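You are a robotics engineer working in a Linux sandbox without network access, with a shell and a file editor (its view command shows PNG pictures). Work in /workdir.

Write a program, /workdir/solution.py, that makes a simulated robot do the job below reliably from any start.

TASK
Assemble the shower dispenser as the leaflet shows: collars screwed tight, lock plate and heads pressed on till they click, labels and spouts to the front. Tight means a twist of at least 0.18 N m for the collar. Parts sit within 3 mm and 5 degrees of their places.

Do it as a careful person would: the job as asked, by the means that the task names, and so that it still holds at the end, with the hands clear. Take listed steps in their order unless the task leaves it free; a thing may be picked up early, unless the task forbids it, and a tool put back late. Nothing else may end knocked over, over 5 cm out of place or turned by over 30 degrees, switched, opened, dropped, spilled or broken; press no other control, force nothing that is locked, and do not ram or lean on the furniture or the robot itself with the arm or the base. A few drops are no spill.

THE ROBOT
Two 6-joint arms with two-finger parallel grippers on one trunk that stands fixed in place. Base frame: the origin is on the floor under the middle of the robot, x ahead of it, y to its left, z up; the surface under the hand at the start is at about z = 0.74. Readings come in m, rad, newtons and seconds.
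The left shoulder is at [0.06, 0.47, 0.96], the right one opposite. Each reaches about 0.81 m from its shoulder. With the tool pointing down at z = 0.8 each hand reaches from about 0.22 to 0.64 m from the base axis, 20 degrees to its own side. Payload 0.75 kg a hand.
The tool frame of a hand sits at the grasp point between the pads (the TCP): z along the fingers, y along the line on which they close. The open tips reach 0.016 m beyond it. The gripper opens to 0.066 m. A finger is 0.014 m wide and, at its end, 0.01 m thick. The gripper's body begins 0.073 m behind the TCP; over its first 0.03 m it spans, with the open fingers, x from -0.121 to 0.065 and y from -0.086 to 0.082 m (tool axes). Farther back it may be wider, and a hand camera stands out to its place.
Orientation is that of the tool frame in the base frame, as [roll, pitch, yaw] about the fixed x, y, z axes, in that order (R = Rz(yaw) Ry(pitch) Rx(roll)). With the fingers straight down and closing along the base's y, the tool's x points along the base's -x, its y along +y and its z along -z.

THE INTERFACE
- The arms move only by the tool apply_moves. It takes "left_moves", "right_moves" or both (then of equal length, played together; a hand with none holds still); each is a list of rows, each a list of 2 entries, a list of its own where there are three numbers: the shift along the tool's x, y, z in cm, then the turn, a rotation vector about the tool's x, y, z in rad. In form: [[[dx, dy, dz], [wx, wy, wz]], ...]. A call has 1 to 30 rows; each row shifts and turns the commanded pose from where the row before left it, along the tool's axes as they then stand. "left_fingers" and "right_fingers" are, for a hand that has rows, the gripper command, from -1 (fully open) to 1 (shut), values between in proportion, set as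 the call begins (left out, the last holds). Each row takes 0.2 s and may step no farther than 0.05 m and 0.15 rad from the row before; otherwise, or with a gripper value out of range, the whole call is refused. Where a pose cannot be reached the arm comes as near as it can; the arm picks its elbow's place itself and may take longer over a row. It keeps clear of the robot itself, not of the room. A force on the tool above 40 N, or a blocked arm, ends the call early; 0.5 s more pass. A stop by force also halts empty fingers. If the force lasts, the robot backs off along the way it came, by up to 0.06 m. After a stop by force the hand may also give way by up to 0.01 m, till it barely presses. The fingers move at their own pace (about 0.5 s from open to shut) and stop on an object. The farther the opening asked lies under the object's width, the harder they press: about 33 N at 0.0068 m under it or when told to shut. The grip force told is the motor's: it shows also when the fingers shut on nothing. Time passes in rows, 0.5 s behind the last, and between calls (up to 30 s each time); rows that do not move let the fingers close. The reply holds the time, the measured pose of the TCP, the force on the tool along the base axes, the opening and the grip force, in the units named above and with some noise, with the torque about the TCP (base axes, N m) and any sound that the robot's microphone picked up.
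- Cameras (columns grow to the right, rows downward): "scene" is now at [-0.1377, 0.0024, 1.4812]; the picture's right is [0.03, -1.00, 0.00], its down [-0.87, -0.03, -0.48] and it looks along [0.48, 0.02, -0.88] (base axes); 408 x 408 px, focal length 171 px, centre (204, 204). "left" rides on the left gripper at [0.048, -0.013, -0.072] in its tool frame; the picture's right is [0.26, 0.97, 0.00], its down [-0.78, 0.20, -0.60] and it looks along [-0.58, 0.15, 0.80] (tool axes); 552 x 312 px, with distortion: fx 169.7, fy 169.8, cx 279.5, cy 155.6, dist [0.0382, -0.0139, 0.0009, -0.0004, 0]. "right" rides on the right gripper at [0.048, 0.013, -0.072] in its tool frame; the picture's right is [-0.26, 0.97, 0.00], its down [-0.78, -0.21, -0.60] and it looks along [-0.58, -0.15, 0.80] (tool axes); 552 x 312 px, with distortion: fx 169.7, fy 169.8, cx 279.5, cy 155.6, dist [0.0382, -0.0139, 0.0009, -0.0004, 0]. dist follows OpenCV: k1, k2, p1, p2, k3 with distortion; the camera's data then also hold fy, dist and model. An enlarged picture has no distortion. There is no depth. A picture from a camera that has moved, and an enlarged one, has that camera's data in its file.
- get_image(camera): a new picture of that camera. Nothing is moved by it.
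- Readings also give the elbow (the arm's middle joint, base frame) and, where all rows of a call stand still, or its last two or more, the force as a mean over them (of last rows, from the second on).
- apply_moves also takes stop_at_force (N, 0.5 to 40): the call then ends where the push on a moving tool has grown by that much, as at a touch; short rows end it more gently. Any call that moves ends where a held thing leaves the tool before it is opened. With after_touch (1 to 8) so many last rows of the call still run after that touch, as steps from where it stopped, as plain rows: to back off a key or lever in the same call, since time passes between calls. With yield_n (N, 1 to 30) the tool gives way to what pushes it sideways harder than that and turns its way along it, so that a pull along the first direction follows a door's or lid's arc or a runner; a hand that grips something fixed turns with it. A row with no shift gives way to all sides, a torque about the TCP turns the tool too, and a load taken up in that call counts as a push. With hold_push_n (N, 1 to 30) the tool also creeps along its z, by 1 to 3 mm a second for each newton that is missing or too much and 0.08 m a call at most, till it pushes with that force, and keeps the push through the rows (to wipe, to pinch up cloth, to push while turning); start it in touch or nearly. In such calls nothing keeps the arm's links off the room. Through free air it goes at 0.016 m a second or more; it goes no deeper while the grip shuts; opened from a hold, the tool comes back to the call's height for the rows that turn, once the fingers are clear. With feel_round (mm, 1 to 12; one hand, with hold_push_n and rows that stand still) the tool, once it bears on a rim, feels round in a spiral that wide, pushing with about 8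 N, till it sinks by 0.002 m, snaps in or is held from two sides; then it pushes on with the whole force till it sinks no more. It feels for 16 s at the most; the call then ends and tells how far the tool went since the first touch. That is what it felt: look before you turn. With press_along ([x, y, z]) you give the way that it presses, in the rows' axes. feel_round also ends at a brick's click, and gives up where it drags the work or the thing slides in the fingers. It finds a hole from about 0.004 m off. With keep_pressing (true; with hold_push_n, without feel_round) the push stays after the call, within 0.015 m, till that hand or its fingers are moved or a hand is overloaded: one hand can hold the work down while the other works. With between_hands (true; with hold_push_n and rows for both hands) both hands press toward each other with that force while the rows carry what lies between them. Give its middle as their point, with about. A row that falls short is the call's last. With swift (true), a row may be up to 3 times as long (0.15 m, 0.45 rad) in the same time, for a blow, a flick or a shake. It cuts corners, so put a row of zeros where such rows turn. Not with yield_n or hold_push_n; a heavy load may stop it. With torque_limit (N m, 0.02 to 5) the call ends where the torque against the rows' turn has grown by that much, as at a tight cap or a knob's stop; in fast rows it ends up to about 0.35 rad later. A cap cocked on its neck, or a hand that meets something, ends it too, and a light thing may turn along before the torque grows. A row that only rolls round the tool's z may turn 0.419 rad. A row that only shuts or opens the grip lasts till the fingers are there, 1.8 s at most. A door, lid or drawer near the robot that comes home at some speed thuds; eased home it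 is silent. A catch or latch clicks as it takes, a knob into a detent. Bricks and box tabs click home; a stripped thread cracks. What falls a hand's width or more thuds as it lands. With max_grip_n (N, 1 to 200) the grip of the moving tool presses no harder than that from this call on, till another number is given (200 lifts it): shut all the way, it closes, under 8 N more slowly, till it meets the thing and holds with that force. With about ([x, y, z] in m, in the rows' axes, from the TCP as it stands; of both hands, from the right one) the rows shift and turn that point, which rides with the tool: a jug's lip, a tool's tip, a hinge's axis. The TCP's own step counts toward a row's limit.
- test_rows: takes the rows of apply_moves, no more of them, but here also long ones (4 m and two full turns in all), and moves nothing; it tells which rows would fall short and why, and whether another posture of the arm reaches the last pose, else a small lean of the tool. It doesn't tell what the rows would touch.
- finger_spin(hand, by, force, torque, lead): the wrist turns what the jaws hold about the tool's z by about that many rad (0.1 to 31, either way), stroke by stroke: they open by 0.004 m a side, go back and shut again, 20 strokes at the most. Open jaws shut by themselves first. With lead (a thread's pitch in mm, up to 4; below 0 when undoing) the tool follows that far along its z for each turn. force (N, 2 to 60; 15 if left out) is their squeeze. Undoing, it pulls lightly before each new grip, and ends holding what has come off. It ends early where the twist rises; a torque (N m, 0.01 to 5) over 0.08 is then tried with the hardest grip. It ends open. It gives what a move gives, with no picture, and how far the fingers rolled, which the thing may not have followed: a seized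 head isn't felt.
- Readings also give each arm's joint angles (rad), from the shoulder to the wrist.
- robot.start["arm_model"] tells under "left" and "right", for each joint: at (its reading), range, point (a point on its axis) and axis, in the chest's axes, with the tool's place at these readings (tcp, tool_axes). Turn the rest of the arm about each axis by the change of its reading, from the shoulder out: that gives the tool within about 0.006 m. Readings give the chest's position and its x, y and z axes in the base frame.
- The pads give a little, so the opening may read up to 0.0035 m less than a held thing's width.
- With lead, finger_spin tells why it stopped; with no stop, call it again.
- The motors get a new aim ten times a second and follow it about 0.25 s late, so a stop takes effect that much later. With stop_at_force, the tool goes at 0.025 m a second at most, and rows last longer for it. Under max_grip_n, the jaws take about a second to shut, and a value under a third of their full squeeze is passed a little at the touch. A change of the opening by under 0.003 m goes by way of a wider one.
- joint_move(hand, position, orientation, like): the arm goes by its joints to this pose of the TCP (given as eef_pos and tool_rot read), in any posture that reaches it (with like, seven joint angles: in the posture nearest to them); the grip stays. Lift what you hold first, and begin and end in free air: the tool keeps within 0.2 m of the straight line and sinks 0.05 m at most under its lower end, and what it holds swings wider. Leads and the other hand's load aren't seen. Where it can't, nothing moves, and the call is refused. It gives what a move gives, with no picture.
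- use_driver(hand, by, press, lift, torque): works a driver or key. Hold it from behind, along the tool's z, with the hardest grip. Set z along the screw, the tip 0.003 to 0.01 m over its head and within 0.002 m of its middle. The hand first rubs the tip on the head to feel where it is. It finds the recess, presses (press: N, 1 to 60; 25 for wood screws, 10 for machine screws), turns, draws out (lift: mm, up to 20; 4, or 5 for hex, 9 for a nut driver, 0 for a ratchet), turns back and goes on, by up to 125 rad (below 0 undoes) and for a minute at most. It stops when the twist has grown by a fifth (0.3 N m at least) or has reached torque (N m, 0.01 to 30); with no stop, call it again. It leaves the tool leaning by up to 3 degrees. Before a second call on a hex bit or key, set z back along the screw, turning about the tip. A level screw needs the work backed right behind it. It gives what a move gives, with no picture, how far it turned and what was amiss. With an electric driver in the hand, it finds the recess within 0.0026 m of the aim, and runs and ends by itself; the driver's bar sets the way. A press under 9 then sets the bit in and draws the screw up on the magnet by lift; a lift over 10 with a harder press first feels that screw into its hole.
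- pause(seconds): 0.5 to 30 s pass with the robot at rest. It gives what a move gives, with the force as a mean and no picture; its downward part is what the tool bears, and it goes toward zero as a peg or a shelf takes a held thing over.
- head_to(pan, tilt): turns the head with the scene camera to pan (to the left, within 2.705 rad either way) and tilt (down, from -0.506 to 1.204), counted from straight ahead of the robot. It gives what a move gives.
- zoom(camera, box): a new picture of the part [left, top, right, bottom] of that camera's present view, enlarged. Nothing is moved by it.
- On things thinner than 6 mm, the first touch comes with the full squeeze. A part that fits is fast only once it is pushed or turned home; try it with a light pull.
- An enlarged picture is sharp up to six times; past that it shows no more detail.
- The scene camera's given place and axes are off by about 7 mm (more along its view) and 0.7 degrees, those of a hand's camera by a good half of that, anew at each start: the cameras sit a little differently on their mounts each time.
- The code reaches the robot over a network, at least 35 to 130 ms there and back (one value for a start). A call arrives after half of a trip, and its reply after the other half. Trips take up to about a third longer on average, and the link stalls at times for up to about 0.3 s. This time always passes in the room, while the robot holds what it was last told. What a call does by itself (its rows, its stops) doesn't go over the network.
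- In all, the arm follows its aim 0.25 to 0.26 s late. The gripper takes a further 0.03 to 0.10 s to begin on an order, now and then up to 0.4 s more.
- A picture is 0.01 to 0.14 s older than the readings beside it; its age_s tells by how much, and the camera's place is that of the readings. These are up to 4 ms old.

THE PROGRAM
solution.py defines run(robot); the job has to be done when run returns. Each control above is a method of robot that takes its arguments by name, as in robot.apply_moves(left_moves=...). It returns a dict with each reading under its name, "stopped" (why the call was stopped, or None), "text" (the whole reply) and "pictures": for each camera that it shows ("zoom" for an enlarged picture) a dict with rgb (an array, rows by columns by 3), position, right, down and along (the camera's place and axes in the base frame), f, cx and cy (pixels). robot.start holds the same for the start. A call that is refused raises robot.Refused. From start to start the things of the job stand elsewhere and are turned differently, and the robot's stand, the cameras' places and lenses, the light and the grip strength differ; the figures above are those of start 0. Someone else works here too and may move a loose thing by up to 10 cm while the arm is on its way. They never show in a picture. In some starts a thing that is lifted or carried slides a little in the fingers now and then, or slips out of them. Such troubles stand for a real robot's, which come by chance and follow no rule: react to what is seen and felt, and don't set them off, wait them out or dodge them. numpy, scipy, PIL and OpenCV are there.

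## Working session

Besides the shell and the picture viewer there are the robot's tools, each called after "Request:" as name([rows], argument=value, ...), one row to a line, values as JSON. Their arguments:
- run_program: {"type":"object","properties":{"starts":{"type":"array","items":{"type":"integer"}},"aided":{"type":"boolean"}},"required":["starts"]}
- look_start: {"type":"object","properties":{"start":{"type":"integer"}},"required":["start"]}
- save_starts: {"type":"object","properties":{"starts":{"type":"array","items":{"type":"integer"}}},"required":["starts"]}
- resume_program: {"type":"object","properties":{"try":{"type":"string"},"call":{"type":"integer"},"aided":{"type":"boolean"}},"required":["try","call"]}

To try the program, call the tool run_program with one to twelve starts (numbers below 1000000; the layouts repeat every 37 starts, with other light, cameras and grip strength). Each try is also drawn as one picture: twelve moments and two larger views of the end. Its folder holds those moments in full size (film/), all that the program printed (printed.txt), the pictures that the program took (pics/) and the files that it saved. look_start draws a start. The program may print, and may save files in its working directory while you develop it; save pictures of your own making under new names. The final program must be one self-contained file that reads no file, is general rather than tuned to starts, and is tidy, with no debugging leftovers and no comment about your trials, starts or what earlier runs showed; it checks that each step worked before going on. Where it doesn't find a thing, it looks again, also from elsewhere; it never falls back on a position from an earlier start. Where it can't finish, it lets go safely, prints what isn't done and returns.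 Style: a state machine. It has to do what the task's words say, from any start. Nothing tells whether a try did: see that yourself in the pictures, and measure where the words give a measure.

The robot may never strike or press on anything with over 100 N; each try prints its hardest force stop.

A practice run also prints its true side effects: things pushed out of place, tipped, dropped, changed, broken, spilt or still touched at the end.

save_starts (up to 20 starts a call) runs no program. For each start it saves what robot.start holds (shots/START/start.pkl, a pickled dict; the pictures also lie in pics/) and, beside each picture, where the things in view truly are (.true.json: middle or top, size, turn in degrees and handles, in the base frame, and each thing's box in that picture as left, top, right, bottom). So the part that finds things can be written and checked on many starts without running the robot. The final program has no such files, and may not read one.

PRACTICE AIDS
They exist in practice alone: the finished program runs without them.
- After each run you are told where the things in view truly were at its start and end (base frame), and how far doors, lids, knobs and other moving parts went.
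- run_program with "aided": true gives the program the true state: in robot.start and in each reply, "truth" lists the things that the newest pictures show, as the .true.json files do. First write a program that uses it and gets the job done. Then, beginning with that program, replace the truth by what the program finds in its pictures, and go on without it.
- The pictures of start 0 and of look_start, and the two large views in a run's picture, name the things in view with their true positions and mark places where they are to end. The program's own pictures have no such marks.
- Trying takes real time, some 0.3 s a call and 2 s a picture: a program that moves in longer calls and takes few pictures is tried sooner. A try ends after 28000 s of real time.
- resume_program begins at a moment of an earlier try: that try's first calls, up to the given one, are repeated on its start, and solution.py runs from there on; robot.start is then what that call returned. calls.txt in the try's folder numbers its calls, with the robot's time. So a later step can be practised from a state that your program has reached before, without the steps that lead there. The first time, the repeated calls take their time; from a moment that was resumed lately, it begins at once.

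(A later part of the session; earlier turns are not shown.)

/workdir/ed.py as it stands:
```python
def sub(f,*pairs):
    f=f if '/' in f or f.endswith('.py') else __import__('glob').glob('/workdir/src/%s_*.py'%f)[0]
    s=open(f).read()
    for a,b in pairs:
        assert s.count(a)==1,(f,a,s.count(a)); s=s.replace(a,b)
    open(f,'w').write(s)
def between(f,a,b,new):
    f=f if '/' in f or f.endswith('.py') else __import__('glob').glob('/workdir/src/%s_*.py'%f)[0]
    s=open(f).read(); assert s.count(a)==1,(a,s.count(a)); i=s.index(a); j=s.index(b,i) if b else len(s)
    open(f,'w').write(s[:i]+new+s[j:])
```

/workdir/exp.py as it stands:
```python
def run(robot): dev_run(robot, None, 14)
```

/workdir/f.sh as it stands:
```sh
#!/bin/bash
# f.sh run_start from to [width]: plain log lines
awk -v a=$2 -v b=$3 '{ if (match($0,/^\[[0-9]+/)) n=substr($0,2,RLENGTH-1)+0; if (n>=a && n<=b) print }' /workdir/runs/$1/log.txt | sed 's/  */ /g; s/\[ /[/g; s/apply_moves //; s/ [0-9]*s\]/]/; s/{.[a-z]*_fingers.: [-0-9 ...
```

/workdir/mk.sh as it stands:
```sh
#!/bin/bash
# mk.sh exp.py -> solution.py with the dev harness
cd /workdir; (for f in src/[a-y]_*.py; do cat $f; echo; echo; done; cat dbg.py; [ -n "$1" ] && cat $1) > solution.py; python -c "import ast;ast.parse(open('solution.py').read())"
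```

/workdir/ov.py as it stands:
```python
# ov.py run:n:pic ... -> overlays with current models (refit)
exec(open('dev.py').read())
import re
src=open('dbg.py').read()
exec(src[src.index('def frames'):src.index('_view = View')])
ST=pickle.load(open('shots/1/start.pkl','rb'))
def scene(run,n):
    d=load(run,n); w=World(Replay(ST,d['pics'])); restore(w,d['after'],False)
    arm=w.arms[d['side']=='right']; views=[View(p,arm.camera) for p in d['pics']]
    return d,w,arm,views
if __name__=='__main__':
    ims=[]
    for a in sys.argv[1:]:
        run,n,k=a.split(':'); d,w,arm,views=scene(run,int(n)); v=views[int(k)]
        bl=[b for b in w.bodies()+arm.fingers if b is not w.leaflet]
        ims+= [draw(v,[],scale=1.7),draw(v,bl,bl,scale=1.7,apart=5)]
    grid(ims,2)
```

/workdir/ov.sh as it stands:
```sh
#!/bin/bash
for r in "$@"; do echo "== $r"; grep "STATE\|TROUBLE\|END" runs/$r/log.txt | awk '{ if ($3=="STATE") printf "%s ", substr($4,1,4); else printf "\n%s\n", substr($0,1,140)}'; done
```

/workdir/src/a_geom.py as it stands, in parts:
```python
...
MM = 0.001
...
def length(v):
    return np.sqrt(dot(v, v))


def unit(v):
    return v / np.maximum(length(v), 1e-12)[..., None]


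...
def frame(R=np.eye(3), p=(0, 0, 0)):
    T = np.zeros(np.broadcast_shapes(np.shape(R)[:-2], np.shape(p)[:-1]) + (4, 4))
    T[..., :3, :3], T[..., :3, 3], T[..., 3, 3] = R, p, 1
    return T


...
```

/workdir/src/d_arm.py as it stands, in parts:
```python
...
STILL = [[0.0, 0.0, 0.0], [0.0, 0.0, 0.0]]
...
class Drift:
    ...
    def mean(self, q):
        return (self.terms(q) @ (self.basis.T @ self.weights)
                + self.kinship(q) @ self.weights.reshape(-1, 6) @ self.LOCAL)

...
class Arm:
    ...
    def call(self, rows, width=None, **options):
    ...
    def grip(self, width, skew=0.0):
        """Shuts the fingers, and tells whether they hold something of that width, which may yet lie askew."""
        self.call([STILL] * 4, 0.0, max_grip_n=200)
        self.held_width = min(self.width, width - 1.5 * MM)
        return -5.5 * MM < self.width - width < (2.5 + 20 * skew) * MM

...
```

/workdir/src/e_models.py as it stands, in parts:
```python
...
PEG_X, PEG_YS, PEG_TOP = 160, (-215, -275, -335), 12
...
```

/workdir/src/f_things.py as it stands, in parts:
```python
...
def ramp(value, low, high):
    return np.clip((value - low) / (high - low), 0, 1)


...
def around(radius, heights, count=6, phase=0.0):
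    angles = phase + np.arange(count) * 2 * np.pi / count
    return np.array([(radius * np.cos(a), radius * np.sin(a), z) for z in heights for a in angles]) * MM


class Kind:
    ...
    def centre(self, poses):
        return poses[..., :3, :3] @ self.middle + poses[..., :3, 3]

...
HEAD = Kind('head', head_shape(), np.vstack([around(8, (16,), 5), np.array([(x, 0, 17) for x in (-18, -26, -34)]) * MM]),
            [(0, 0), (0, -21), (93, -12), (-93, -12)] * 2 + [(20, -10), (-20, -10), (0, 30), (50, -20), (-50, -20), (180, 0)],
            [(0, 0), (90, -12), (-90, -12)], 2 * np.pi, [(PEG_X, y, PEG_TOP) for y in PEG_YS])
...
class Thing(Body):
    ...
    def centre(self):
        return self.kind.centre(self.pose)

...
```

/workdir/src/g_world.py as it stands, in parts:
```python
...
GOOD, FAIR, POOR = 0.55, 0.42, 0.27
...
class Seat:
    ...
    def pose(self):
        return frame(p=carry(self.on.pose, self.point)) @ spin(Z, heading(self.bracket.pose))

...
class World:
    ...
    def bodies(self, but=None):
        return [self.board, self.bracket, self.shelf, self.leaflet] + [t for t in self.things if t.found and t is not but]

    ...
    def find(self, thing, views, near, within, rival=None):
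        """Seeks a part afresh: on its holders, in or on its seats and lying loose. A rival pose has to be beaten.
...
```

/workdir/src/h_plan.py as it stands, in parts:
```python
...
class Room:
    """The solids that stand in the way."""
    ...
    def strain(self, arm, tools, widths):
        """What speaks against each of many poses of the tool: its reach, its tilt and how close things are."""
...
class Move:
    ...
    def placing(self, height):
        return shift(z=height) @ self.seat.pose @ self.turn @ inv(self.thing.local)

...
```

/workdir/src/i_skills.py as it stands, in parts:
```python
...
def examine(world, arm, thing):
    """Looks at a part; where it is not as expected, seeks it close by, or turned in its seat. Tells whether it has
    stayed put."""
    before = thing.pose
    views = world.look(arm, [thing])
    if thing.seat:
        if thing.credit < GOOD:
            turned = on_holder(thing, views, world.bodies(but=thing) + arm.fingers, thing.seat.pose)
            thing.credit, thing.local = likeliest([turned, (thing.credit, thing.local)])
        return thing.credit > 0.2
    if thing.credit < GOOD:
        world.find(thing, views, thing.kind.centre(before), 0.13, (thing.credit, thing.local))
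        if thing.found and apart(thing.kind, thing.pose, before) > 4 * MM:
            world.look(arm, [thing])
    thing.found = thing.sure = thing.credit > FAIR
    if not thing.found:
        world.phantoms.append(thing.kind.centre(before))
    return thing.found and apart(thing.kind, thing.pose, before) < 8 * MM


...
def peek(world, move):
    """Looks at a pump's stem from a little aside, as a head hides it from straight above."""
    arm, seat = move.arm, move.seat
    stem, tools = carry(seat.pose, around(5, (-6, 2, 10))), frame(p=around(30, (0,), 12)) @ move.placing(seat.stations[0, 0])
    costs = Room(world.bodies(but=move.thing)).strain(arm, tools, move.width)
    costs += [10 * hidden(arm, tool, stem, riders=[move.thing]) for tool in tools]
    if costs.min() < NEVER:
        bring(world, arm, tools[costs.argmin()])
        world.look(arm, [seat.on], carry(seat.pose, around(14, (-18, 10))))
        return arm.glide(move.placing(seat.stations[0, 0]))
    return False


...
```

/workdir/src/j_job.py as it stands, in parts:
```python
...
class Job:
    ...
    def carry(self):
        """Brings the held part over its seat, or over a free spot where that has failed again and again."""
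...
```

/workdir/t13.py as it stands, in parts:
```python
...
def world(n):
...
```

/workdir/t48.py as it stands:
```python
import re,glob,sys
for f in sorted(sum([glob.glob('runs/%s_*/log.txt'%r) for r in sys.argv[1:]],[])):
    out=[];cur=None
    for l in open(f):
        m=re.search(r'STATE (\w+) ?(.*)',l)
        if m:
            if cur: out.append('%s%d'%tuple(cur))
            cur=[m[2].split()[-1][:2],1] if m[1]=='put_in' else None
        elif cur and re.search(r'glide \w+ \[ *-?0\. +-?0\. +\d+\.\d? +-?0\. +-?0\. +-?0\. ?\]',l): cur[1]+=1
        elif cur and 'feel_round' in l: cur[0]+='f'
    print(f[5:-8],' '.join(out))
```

View /workdir/v/a.png

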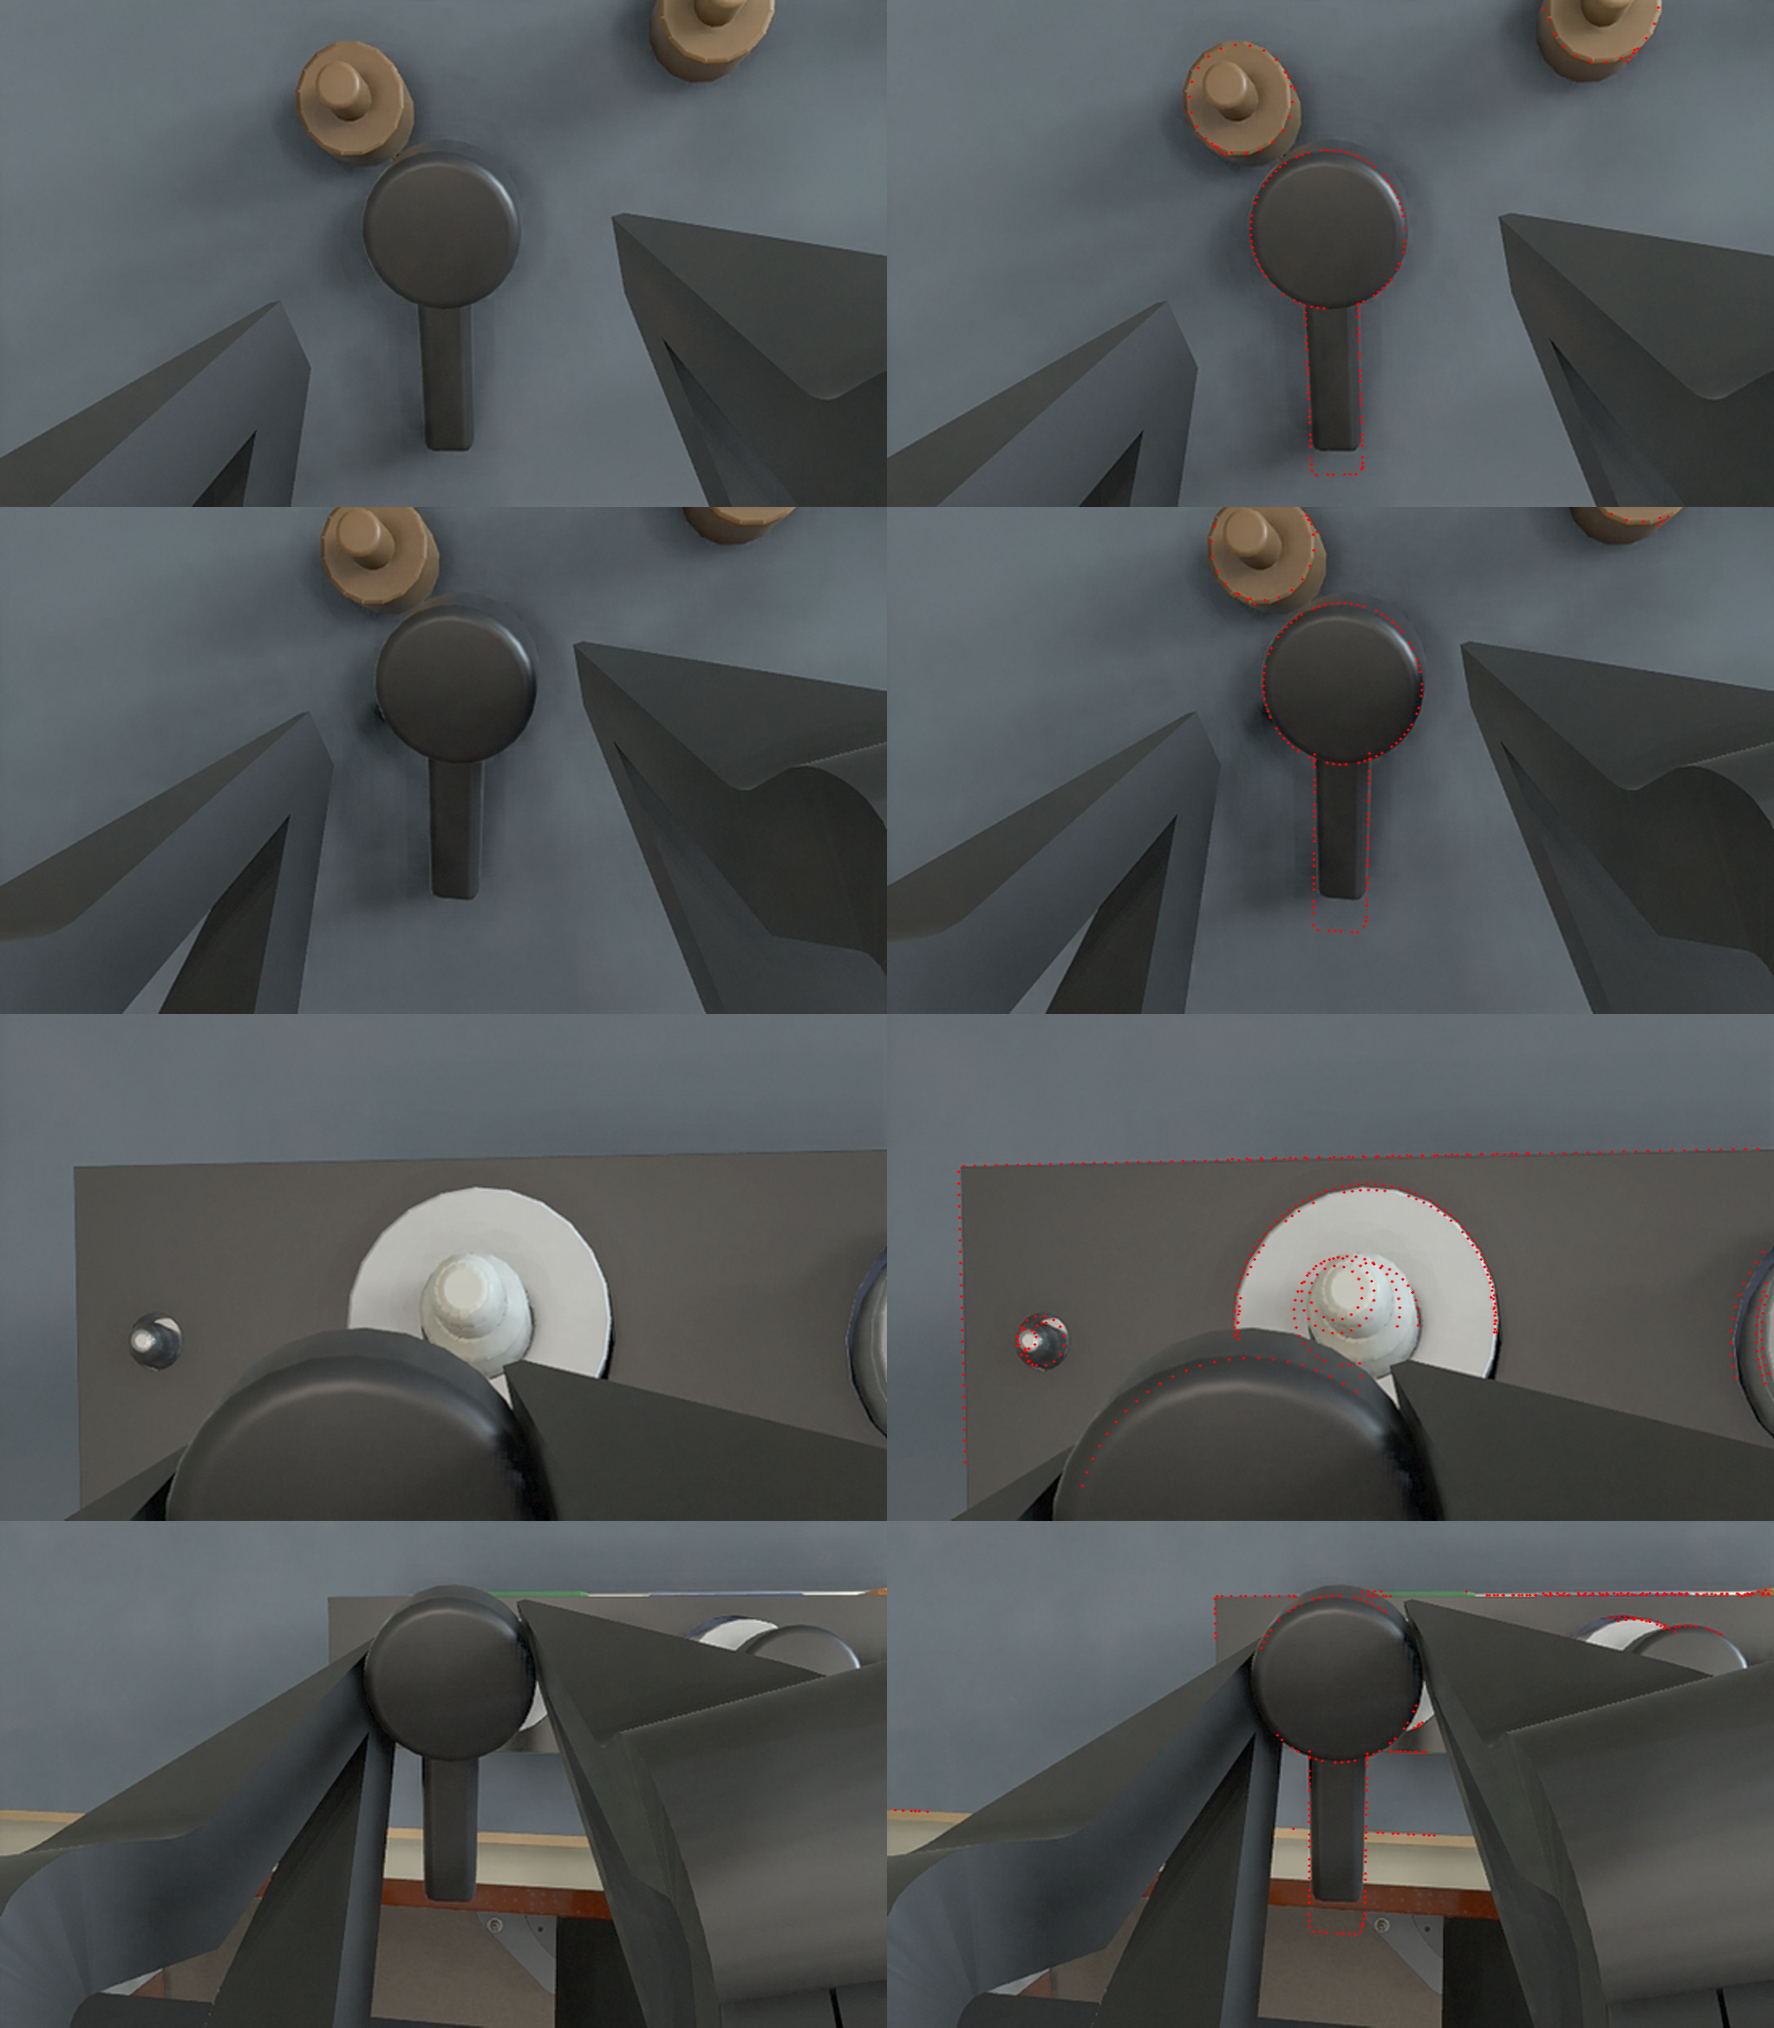

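```bash
cd /workdir; cat > e1.py <<'E'
from ed import *
sub('i',('''    if thing.credit < GOOD:
        world.find(thing, views, thing.kind.centre(before)''','''    if thing.credit < (0.8 if thing.kind is HEAD and thing.pose[2, 3] < PEG_TOP * MM / 2 else GOOD):
        world.find(thing, views, thing.kind.centre(before)'''),
('''    """Looks at a part; where it is not as expected, seeks it close by, or turned in its seat. Tells whether it has
    stayed put."""''','''    """Looks at a part; where it is not as expected, seeks it close by, or turned in its seat. A head off its peg
    has to match closely, as it looks much the same tipped on its nose. Tells whether the part has stayed put."""'''),
('''    """Looks at a pump's stem from a little aside, as a head hides it from straight above."""
    arm, seat = move.arm, move.seat
    stem, tools = carry(seat.pose, around(5, (-6, 2, 10))), frame(p=around(30, (0,), 12)) @ move.placing(seat.stations[0, 0])
    costs = Room(world.bodies(but=move.thing)).strain(arm, tools, move.width)
''','''    """Looks aslant at a pump's stem, as a head hides it from straight above, and then goes over it if it can."""
    arm, seat = move.arm, move.seat
    stem, asides = carry(seat.pose, around(5, (-6, 2, 10))), np.vstack([around(radius, (0,), 12) for radius in (30, 50)])
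    tools = frame(p=asides) @ move.placing(seat.stations[0, 0])
    sights = unit((tools @ arm.camera.local)[:, :3, 3] - stem.mean(0))
    costs = Room(world.bodies(but=move.thing)).strain(arm, tools, move.width) + 20 * length(asides)
    costs += 3 * ramp(length(sights[:, :2]), 0.45, 0)
'''))
sub('d',('''        self.call([STILL] * 4, 0.0, max_grip_n=200)
''','''        if self.call([STILL] * 4, 0.0, max_grip_n=200)['stopped']:
            self.call([STILL] * 4, 0.0)
'''))
E
python e1.py; ./mk.sh exp.py; cat t19.py; python t19.py x 035_start53:115 035_start53:116 035_start53:117 035_start49:129 035_start49:130
```

```text
# replay looks with the current code
exec(open('ov.py').read().split("if __name__")[0])
def relook(run,n,ex=False):
    d=load(run,n); w=World(Replay(ST,d['pics'])); restore(w,d['before'],False); arm=w.arms[d['side']=='right']; arm.read_camera=lambda told:None
    for s in w.seats:
        if s.part and s.done: s.part.fast=True
    focus=[w.things[i] for i in d['focus']]; g=arm.pose(); t0=time.time(); msg='ok'
    try:
        if ex: msg=examine(w,arm,focus[0])
        else: w.look(arm,focus,d['points'])
    except Trouble as e: msg=e
    print(run,n,msg,'moved',offset(g,arm.pose())*U,'%.2f'%support([View(d['pics'][0],arm.camera)],[w.board,w.bracket],w.bodies()+arm.fingers)[0],[('%.2f'%t.credit,)+against(t,d['truth'],d['B'])[:4] for t in focus],'%.1fs'%(time.time()-t0))
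    return w,arm,d
if __name__=='__main__':
    for a in sys.argv[2:]:
        run,n=a.split(':'); relook(run,int(n),sys.argv[1]=='x')
035_start53 115 False moved [-0.34  1.64  1.18 -0.27 -0.4   0.15] 0.85 [('0.81', array([-0.98,  0.35,  0.19]), 21, 21, 0)] 0.5s
035_start53 116 False moved [ 0.4   0.82 -0.96  0.04  0.    0.02] 0.83 [('0.80', array([-0.73,  0.47, -1.  ]), 21, 21, 0)] 1.5s
035_start53 117 False moved [ 0.23  0.27 -0.18  0.18  0.14  0.19] 0.84 [('0.78', array([-0.86,  0.41, -0.35]), 21, 21, 0)] 1.5s
035_start49 129 True moved [-0.36  0.36 -1.19 -0.34 -0.04  0.06] 0.91 [('0.79', array([-0.4 ,  0.36,  0.12]), 3, 0, 0)] 0.9s
035_start49 130 True moved [ 0.25  0.3  -0.37 -0.01 -0.17  0.11] 0.90 [('0.55', array([-0.69,  0.98,  0.21]), 0, 0, 0)] 0.9s
```

```bash
cd /workdir; grep -A2 FAILED runs/035_start89/log.txt | cut -c1-200; n=$(grep FAILED runs/035_start89/log.txt | awk '{print $4}'); python ov.py 035_start44:96:0 035_start44:96:1 035_start89:$n:0 035_start89:$n:1
```

```text
[304 371s] LOOK 43 left FAILED tool [181.1 320.3 150.9] moved [-1.7  0.  -2.9  0.2  0.4  0. ] board 0.36 326 br [-0.  -0.5  0.1]
[304 371s]        pump cr 0.72 c[170.6 300.6  66.1] yaw 0.2 lean 0.9 TRUE c[170. 300.  66.] yaw 0.0 tilt 0 err [0.6 0.6 0.1] 
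[304 371s] TROUBLE Trouble('the left camera does not show the board and the bracket where they were') 
```

View /workdir/v/a.png

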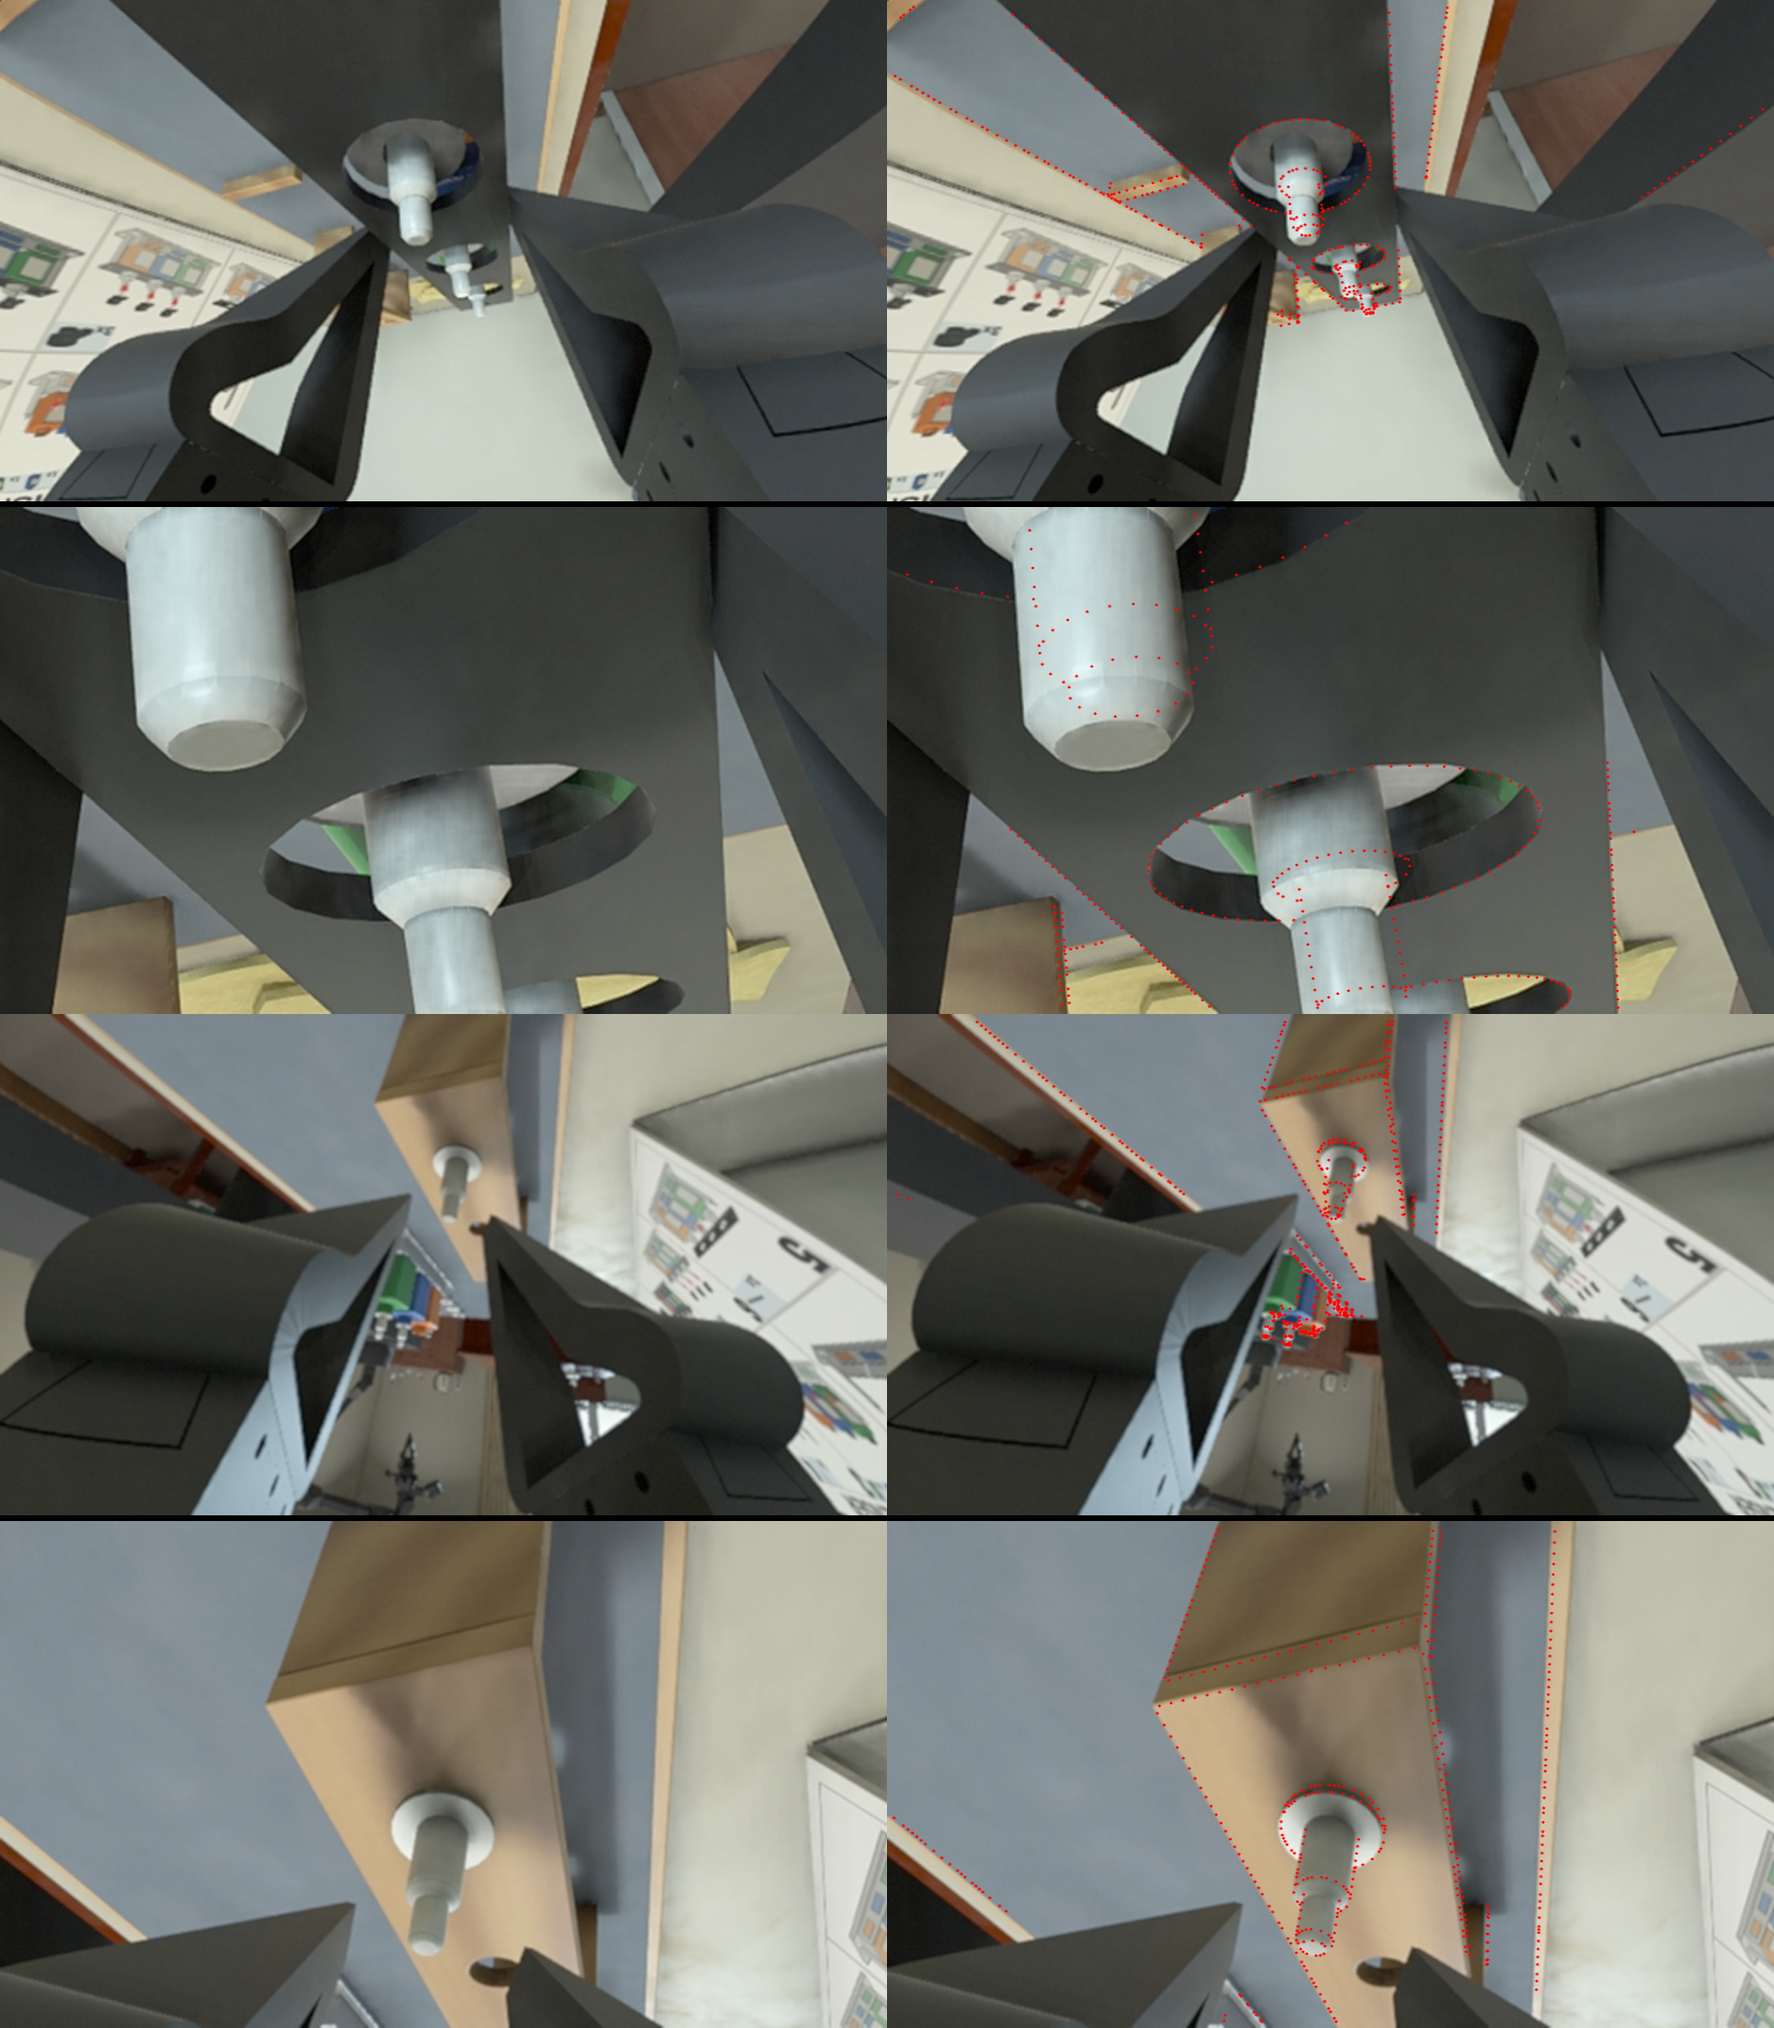

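```bash
cd /workdir; ./mk.sh exp.py; python t47.py 2>&1 | tail -3; mkdir -p bak/s11; cp src/* bak/s11/
```

```text
 [ 0.58  0.25 -0.77 -0.31]
 [-0.78 -0.11 -0.62  0.02]
 [ 0.    0.    0.    1.  ]]
```

Request:
run_program(starts=[101,68,107,71], aided=true)

```text
start 101: the program ran to its end; ended at 1170 s after 928 calls; force stops 0; side effects: none; picture: runs/036_start101/film.png
truly, at the start (base frame, m): shampoo bottle middle [0.263, 0.06, 0.803], turned -88.0 degrees; pump middle [0.515, 0.34, 0.816], turned -90.0 degrees; conditioner bottle middle [0.266, 0.302, 0.803], turned -54.0 degrees; pump middle [0.515, 0.28, 0.816], turned -90.0 degrees; body wash bottle middle [0.295, 0.414, 0.803], turned -10.0 degrees; pump middle [0.515, 0.22, 0.816], turned -90.0 degrees; collar middle [0.34, -0.155, 0.758], turned -90.0 degrees; pump head middle [0.531, -0.17, 0.758], turned 143.0 degrees; collar middle [0.34, -0.215, 0.758], turned -90.0 degrees; pump head middle [0.491, -0.235, 0.772], turned -90.0 degrees; collar middle [0.34, -0.275, 0.758], turned -90.0 degrees; pump head middle [0.491, -0.295, 0.772], turned -90.0 degrees; lock plate middle [0.51, 0.01, 0.766], turned -90.0 degrees; dispenser bracket middle [0.345, 0.04, 0.806], turned -90.0 degrees; dispenser parts board middle [0.415, 0.04, 0.792], turned -90.0 degrees; leaflet middle [0.738, -0.028, 0.873], turned -96.0 degrees
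truly, at the end (base frame, m): shampoo bottle middle [0.346, 0.103, 0.811], turned -90.0 degrees; conditioner bottle middle [0.346, 0.04, 0.811], turned -90.0 degrees; pump middle [0.346, 0.103, 0.836], turned -75.0 degrees; body wash bottle middle [0.346, -0.025, 0.811], turned -90.0 degrees; pump middle [0.346, -0.025, 0.836], turned 29.0 degrees; collar middle [0.346, 0.103, 0.862], turned 10.0 degrees; pump head middle [0.332, 0.103, 0.896], turned -89.0 degrees; collar middle [0.346, -0.025, 0.862], turned -42.0 degrees; pump head middle [0.332, 0.039, 0.896], turned -90.0 degrees; collar middle [0.346, 0.04, 0.862], turned -160.0 degrees; pump head middle [0.332, -0.025, 0.896], turned -90.0 degrees; lock plate middle [0.346, 0.039, 0.854], turned -90.0 degrees; yellow cloth middle [0.419, 0.565, 0.746]
The dispenser is assembled.

start 68: the program ran to its end; ended at 1124 s after 887 calls; force stops 0; side effects: none; picture: runs/036_start68/film.png
truly, at the start (base frame, m): shampoo bottle middle [0.354, 0.237, 0.803], turned -160.0 degrees; pump middle [0.415, 0.29, 0.816], turned -90.0 degrees; conditioner bottle middle [0.369, 0.369, 0.803], turned 11.0 degrees; pump middle [0.415, 0.23, 0.816], turned -90.0 degrees; body wash bottle middle [0.249, 0.361, 0.803], turned 153.0 degrees; pump middle [0.415, 0.17, 0.816], turned -90.0 degrees; collar middle [0.24, -0.205, 0.758], turned -90.0 degrees; pump head middle [0.391, -0.225, 0.772], turned -90.0 degrees; collar middle [0.24, -0.265, 0.758], turned -90.0 degrees; pump head middle [0.373, -0.283, 0.76], turned -45.0 degrees; collar middle [0.24, -0.325, 0.758], turned -90.0 degrees; pump head middle [0.391, -0.345, 0.772], turned -90.0 degrees; lock plate middle [0.41, -0.04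, 0.766], turned -90.0 degrees; dispenser bracket middle [0.245, -0.01, 0.806], turned -90.0 degrees; dispenser parts board middle [0.315, -0.01, 0.792], turned -90.0 degrees; leaflet middle [0.648, 0.102, 0.873], turned -102.0 degrees
truly, at the end (base frame, m): shampoo bottle middle [0.246, 0.057, 0.811], turned -90.0 degrees; pump middle [0.246, -0.008, 0.836], turned 145.0 degrees; conditioner bottle middle [0.246, -0.007, 0.811], turned -90.0 degrees; pump middle [0.246, -0.072, 0.836], turned 69.0 degrees; body wash bottle middle [0.246, -0.072, 0.811], turned -90.0 degrees; pump middle [0.246, 0.057, 0.836], turned 104.0 degrees; collar middle [0.246, -0.072, 0.862], turned 51.0 degrees; pump head middle [0.232, -0.072, 0.896], turned -90.0 degrees; collar middle [0.246, -0.007, 0.862], turned -128.0 degrees; pump head middle [0.232, 0.056, 0.896], turned -89.0 degrees; collar middle [0.246, 0.057, 0.862], turned -98.0 degrees; pump head middle [0.232, -0.008, 0.896], turned -90.0 degrees; lock plate middle [0.246, -0.008, 0.854], turned -90.0 degrees; yellow cloth middle [0.319, 0.515, 0.746]
The dispenser is assembled.

start 107: the program ran to its end; ended at 1164 s after 921 calls; force stops 0; side effects: none; picture: runs/036_start107/film.png
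truly, at the start (base frame, m): shampoo bottle middle [0.266, 0.236, 0.803], turned -64.0 degrees; pump middle [0.415, 0.34, 0.816], turned -90.0 degrees; conditioner bottle middle [0.341, 0.139, 0.803], turned 106.0 degrees; pump middle [0.415, 0.28, 0.816], turned -90.0 degrees; body wash bottle middle [0.33, 0.34, 0.803], turned -73.0 degrees; pump middle [0.415, 0.22, 0.816], turned -90.0 degrees; collar middle [0.24, -0.155, 0.758], turned -90.0 degrees; pump head middle [0.435, -0.16, 0.758], turned 94.0 degrees; collar middle [0.24, -0.215, 0.758], turned -90.0 degrees; pump head middle [0.391, -0.235, 0.772], turned -90.0 degrees; collar middle [0.223, -0.273, 0.758], turned 3.0 degrees; pump head middle [0.391, -0.295, 0.772], turned -90.0 degrees; lock plate middle [0.41, 0.01, 0.766], turned -90.0 degrees; dispenser parts board middle [0.315, 0.04, 0.792], turned -90.0 degrees; dispenser bracket middle [0.245, 0.04, 0.806], turned -90.0 degrees; leaflet middle [0.622, 0.082, 0.873], turned -82.0 degrees
truly, at the end (base frame, m): shampoo bottle middle [0.246, 0.104, 0.811], turned -90.0 degrees; pump middle [0.247, -0.024, 0.836], turned -121.0 degrees; conditioner bottle middle [0.245, 0.041, 0.811], turned -90.0 degrees; pump middle [0.247, 0.104, 0.836], turned -46.0 degrees; body wash bottle middle [0.246, -0.024, 0.811], turned -90.0 degrees; pump middle [0.245, 0.04, 0.836], turned -31.0 degrees; collar middle [0.246, 0.104, 0.862], turned -144.0 degrees; pump head middle [0.233, -0.025, 0.896], turned -89.0 degrees; collar middle [0.245, 0.041, 0.862], turned -69.0 degrees; pump head middle [0.231, 0.041, 0.896], turned -91.0 degrees; collar middle [0.246, -0.024, 0.862], turned 22.0 degrees; pump head middle [0.233, 0.104, 0.896], turned -89.0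 degrees; lock plate middle [0.246, 0.04, 0.854], turned 90.0 degrees; yellow cloth middle [0.319, 0.565, 0.746]
The dispenser is assembled.

start 71: the program ran to its end; ended at 1088 s after 912 calls; force stops 0; side effects: none; picture: runs/036_start71/film.png
truly, at the start (base frame, m): shampoo bottle middle [0.293, 0.243, 0.803], turned -176.0 degrees; pump middle [0.465, 0.34, 0.816], turned -90.0 degrees; conditioner bottle middle [0.405, 0.303, 0.803], turned 154.0 degrees; pump middle [0.465, 0.28, 0.816], turned -90.0 degrees; body wash bottle middle [0.367, 0.224, 0.803], turned -91.0 degrees; pump middle [0.465, 0.22, 0.816], turned -90.0 degrees; collar middle [0.275, -0.166, 0.758], turned -88.0 degrees; pump head middle [0.441, -0.175, 0.772], turned -90.0 degrees; collar middle [0.29, -0.215, 0.758], turned -90.0 degrees; pump head middle [0.467, -0.231, 0.76], turned -124.0 degrees; collar middle [0.28, -0.292, 0.758], turned 34.0 degrees; pump head middle [0.441, -0.295, 0.772], turned -90.0 degrees; lock plate middle [0.46, 0.01, 0.766], turned -90.0 degrees; dispenser bracket middle [0.295, 0.04, 0.806], turned -90.0 degrees; dispenser parts board middle [0.365, 0.04, 0.792], turned -90.0 degrees; leaflet middle [0.687, 0.087, 0.873], turned -97.0 degrees
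truly, at the end (base frame, m): shampoo bottle middle [0.296, 0.104, 0.811], turned -90.0 degrees; conditioner bottle middle [0.295, 0.04, 0.811], turned -90.0 degrees; body wash bottle middle [0.296, -0.023, 0.811], turned -90.0 degrees; collar middle [0.295, 0.04, 0.862], turned -98.0 degrees; pump head middle [0.283, 0.104, 0.896], turned -90.0 degrees; collar middle [0.296, -0.023, 0.862], turned -100.0 degrees; pump head middle [0.282, 0.041, 0.896], turned -90.0 degrees; pump head middle [0.282, -0.023, 0.896], turned -90.0 degrees; lock plate middle [0.296, 0.04, 0.854], turned 90.0 degrees; yellow cloth middle [0.369, 0.565, 0.746]
Trouble: the plate has not stayed in its place.
The dispenser is assembled.
```

```bash
cd /workdir; python t48.py 036; ./ov.sh 036_start71; F() { ./f.sh "$@" | grep -v "^\[[0-9]*\] [lr] [0-9]* F.* g [0-9]* *$"; }; n=$(grep TROUBLE runs/036_start71/log.txt | sed 's/^\[\([0-9]*\).*/\1/'); F 036_start71 $((n-22)) $((n+45)) 200 | head -70
```

```text
036_start101 bo1 bo1 bo2 pu1 pu1 pu1 co1 co1 co1 pl2 he1 he1 hef2
036_start107 bo1 bo1 bo1 pu1 pu1 pu1 co1 co1 co1 pl1 hef3 he1 he1
036_start68 bo1 bo1 bo1 pu1 pu1 pu1 co1 co1 co1 pl1 he1 he1 he1
036_start71 bo2 bo1 bo1 pu1 pu1 pu1 co1 co1 co1 pl1 he1 he1 he2
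== 036_start71
prep surv insp chec take carr put_ chec insp chec take carr put_ chec insp chec insp chec insp chec insp chec take carr set_ chec insp chec insp chec take carr put_ chec take carr put_ chec take carr put_ chec take carr put_ chec take carr put_ chec fast take carr put_ chec fast take carr put_ chec fast take carr put_ chec 
[665 825s] TROUBLE Trouble('the plate has not stayed in its place') 
reco surv take insp chec fast take carr put_ fast take carr put_ fast take carr put_ fast revi fast leve fast fast leve fast fast leve fast fini 
[912 1088s] END real 2351 cpu 139
[646] arrived left [1.2 -0.1 -3.2 0. 0.1 0.1]
[648] LOOK 89 left tool [0. -3.5 172.9] moved [0.4 -0.1 0.2 0. 0.1 -0.1] board 0.85 169 br [0.9 0.3 -0.1]
[648] plate cr 0.83 c[0.1 0.6 159.8] yaw 179.8 lean 1.2 TRUE c[0. 0. 159.] yaw -180.0 tilt 1 err [0.1 0.6 0.8] inhand [1.2 0. 16.1 11.2 0.6 -56.2]
[649] glide True [0.7 -0.5 -32.4 1.2 -0.4 0.1] -> [-1.5 0. -0. 0.2 -0.2 0.1]
[651] LOOK 90 left tool [2.4 -3.8 140.9] moved [0.2 0.2 0.2 -0.1 0. -0.1] board 0.84 170 br [1. 0.1 -0.3]
[651] plate cr 0.82 c[2.5 0.5 127.9] yaw 179.7 lean 0.3 TRUE c[3. 0. 127.] yaw -180.0 tilt 1 err [-0.5 0.5 0.9] inhand [1.2 -0. 16. 10.9 0.6 -56.2]
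[653] settle True [-1.5 -0.3 -0.3 -0. -0.3 -0. ] -> [0.1 -0.3 1.1 -0.2 -0.1 0.1]
[653] STATE put_in plate
[654] glide True [0.1 -0.3 -8. -0.2 -0.1 0.1] -> [-0.7 1.1 -3.8 0.3 0.1 -0.3]
[655] glide True [-0.7 1.1 -8. 0.3 0.1 -0.3] -> [-0.9 0.7 -1.7 0.1 0.1 -0.2]
[656] glide True [-0.9 0.7 -6. 0.1 0.1 -0.2] -> [-0.6 0.9 -4.3 0.3 0.2 -0.2]
[657] glide True [-0.6 0.9 -7.6 0.3 0.2 -0.2] -> [-0.2 0.8 -3.5 0. 0.1 -0.3]
[658] glide True [-0.2 0.8 -3.5 0. 0.1 -0.3] -> [-0.3 0.8 -3.3 0.1 0.2 -0.3]
[659] glide True [-0.3 0.8 -3.3 0.1 0.2 -0.3] -> [-0.3 0.8 -3.1 0.1 0.2 -0.3]
[661] LOOK 91 left tool [0.9 -4.6 122.5] moved [-0.2 0.2 -0.1 -0.1 0. -0. ] board 0.87 173 br [0.9 0. -0.3]
[661] plate cr 0.64 c[1.1 -0.4 109.4] yaw 179.8 lean 0.4 TRUE c[1. -1. 109.] yaw -180.0 tilt 0 err [0.1 0.6 0.4] inhand [1.2 -0. 16.2 11.1 0.6 -56.2]
[663] glide True [-0.6 -8.5 44.2 0. 0. 0. ] -> [0.4 0.7 -1.3 -0. 0. 0.1]
[663] STATE check plate
[665] RELOCATED plate [-0.6 -0. 0.3 -0.5 7. 0.5]
[665] LOOK 92 left tool [-0.9 -13.4 167.8] moved [-0.5 0.2 -0.1 -0.1 -0.1 0. ] board 0.85 300 br [0.6 0. -0.3]
[665] plate cr 0.64 c[0.7 -1. 108.8] yaw -179.5 lean 9.2 TRUE c[1. 0. 105.] yaw -180.0 tilt 0 err [-0.3 -1. 3.8] 
[665] TROUBLE Trouble('the plate has not stayed in its place') 
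[665] STATE recover plate
[665] STATE survey plate
[668] arrived left [-2.1 -0.4 -1.3 0.7 0.6 0.1]
[675] SURVEY
[675] True False head cr 0.69 c[146.4 -215. 22.4] yaw -0.1 lean 1.2 TRUE c[147. -215. 22.] yaw 0.0 tilt 0 err [-0.6 0. 0.4] 
[675] True False head cr 0.63 c[171. -271.1 11.1] yaw -34.2 lean 3.0 TRUE c[172. -271. 10.] yaw -34.0 tilt 0 err [-1. -0.1 1.1] 
[675] STATE take 
[675] MOVE cost 0.87 right plate lock plate from [2.3 -3. 118.4] z [-0.2 0.2 -1. ] x [-0. -1. -0.2] to [1.4 -1.4 113.4] z [0. 0.2 -1. ] x [-0. -1. -0.2] w 46.0
[678] arrived right [-2.4 0.1 5.2 0.8 0.3 -0. ]
[680] RELOCATED plate [-0.2 1.5 -2.7 0. -2.6 -0.7]
[680] LOOK 93 right tool [11.8 -11.7 157.2] moved [0.1 0. 0.3 -0. -0. 0.1] board 0.84 307 br [0.5 0.8 -0.4]
[680] plate cr 0.79 c[0.7 0.8 104.5] yaw 179.7 lean 2.2 TRUE c[1. 0. 105.] yaw -180.0 tilt 0 err [-0.3 0.8 -0.5] 
[680] STATE inspect plate
[681] arrived right [-0.7 -0.4 0.3 -0.4 0.3 0.2]
[681] STATE check plate
[683] LOOK 94 right tool [10.7 -41.7 204.8] moved [0.2 -0.7 -0.4 -0.2 -0.1 0.1] board 0.71 335 br [0.6 0.4 -0.3]
[683] plate cr 0.76 c[0.4 1.3 104. ] yaw 179.9 lean 0.9 TRUE c[1. 0. 105.] yaw -180.0 tilt 0 err [-0.6 1.3 -1. ] 
[683] MISFIT lock plate False [0.7 0.5 0.9]
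[683] STATE fasten 
[686] arrived right [0.8 1.2 0. 0.5 -0.1 -0.1]
[688] LOOK 95 right tool [-0.4 0.4 172.3] moved [-0. 0.3 -0.2 0. 0.1 0. ] board 0.84 332 br [0.7 0.3 -0.3]
[688] plate cr 0.76 c[1. 1. 104.9] yaw -180.0 lean 1.1 TRUE c[1. 0. 105.] yaw -180.0 tilt 0 err [0. 1. -0.1] 
[689] settle True [1.5 0.8 1.1 0.5 -0.2 -0.1] -> [0.4 -1.3 2.9 -0.1 -0. 0.1]
[690] glide True [0.4 -1.3 -39.1 -0.1 -0. 0.1] -> [-0.5 -0.8 -2.7 -0.2 -0.1 -0.2]
[692] LOOK 96 right tool [1.7 2.5 134.1] moved [0.1 0.6 -0. -0.1 0. 0.1] board 0.81 297 br [0.6 0.2 -0.2]
[692] plate cr 0.58 c[0.8 0.9 104.7] yaw -179.9 lean 0.7 TRUE c[1. 0. 105.] yaw -180.0 tilt 0 err [-0.2 0.9 -0.3] 
[694] settle True [-0.8 -1.6 -2.9 -0.1 -0.2 -0.2] -> [-0.4 -0.3 -0.7 -0.3 -0. -0.3]
[695] glide True [-0.4 -0.2 -9.7 -0.3 -0. -0.3] -> [-1.6 -0.9 0.8 -0.1 0.2 0.3]
[696] r 2 F [-7. -14.3 8.9] M -0.02 w 51.7 g 0 heard: snap
[696] press [-0. 0. -1.1 -0.1 0.1 0. ] F [-7. -14.3 8.9] clicks 1
[698] glide True [0. 0. 45. 0. 0. 0.] -> [0.1 0.8 5. 0.4 -0.2 0.1]
[700] LOOK 97 right tool [3.1 2.1 163.7] moved [0.4 -0.2 1. -0. -0. 0.1] board 0.83 335 br [0.7 -0.3 -0.2]
[700] plate cr 0.68 c[0.7 0.4 103.9] yaw -179.9 lean 0.8 TRUE c[1. 0. 104.] yaw -180.0 tilt 0 err [-0.3 0.4 -0.1] 
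[700] MISFIT lock plate True [0. 0. 0.3]
[700] STATE take 
[700] MOVE cost 0.09 right head head on the pump in the blue bottle from [182.1 -278. 22.4] z [0.1 -0.1 -1. ] x [0.8 -0.5 0.1] to [-0.1 -0.4 157.3] z [0.2 -0. -1. ] x [1. -0. 0.2] w 24.5
[703] arrived right [-1.7 -0.1 -1.4 0.3 -0. 0.2]
[705] LOOK 98 right tool [180.7 -273.1 69.2] moved [1.3 -0.6 1. 0.2 0.2 -0.3] board 0.73 217 br [1.1 -0.9 -0.1]
[705] head cr 0.69 c[171.3 -271.4 10.4] yaw -33.9 lean 0.3 TRUE c[172. -271. 10.] yaw -34.0 tilt 0 err [-0.7 -0.4 0.4] 
[706] settle True [-3.7 -0.6 -2.7 9.1 -8. 0.2] -> [1.3 -1.1 2. 0.2 -0.3 0.3]
[707] glide True [4.4 -4.8 -28.7 0.2 -0.3 0.3] -> [-0.8 0.2 0.4 -0.2 -0.2 -0.1]
[709] LOOK 99 right tool [181.8 -278.2 35.6] moved [1.1 -0.5 0.2 0.2 0.1 -0.3] board 0.72 120 br [1.2 -0.9 -0.1]
[709] head cr 0.74 c[171.6 -271.5 10.4] yaw -34.1 lean 4.4 TRUE c[172. -271. 10.] yaw -34.0 tilt 0 err [-0.4 -0.5 0.4] 
[710] settle True [-1.4 0.4 0.1 -4. 3.2 0.4] -> [-0.6 -0.3 0.3 -0.3 0.4 -0.1]
```

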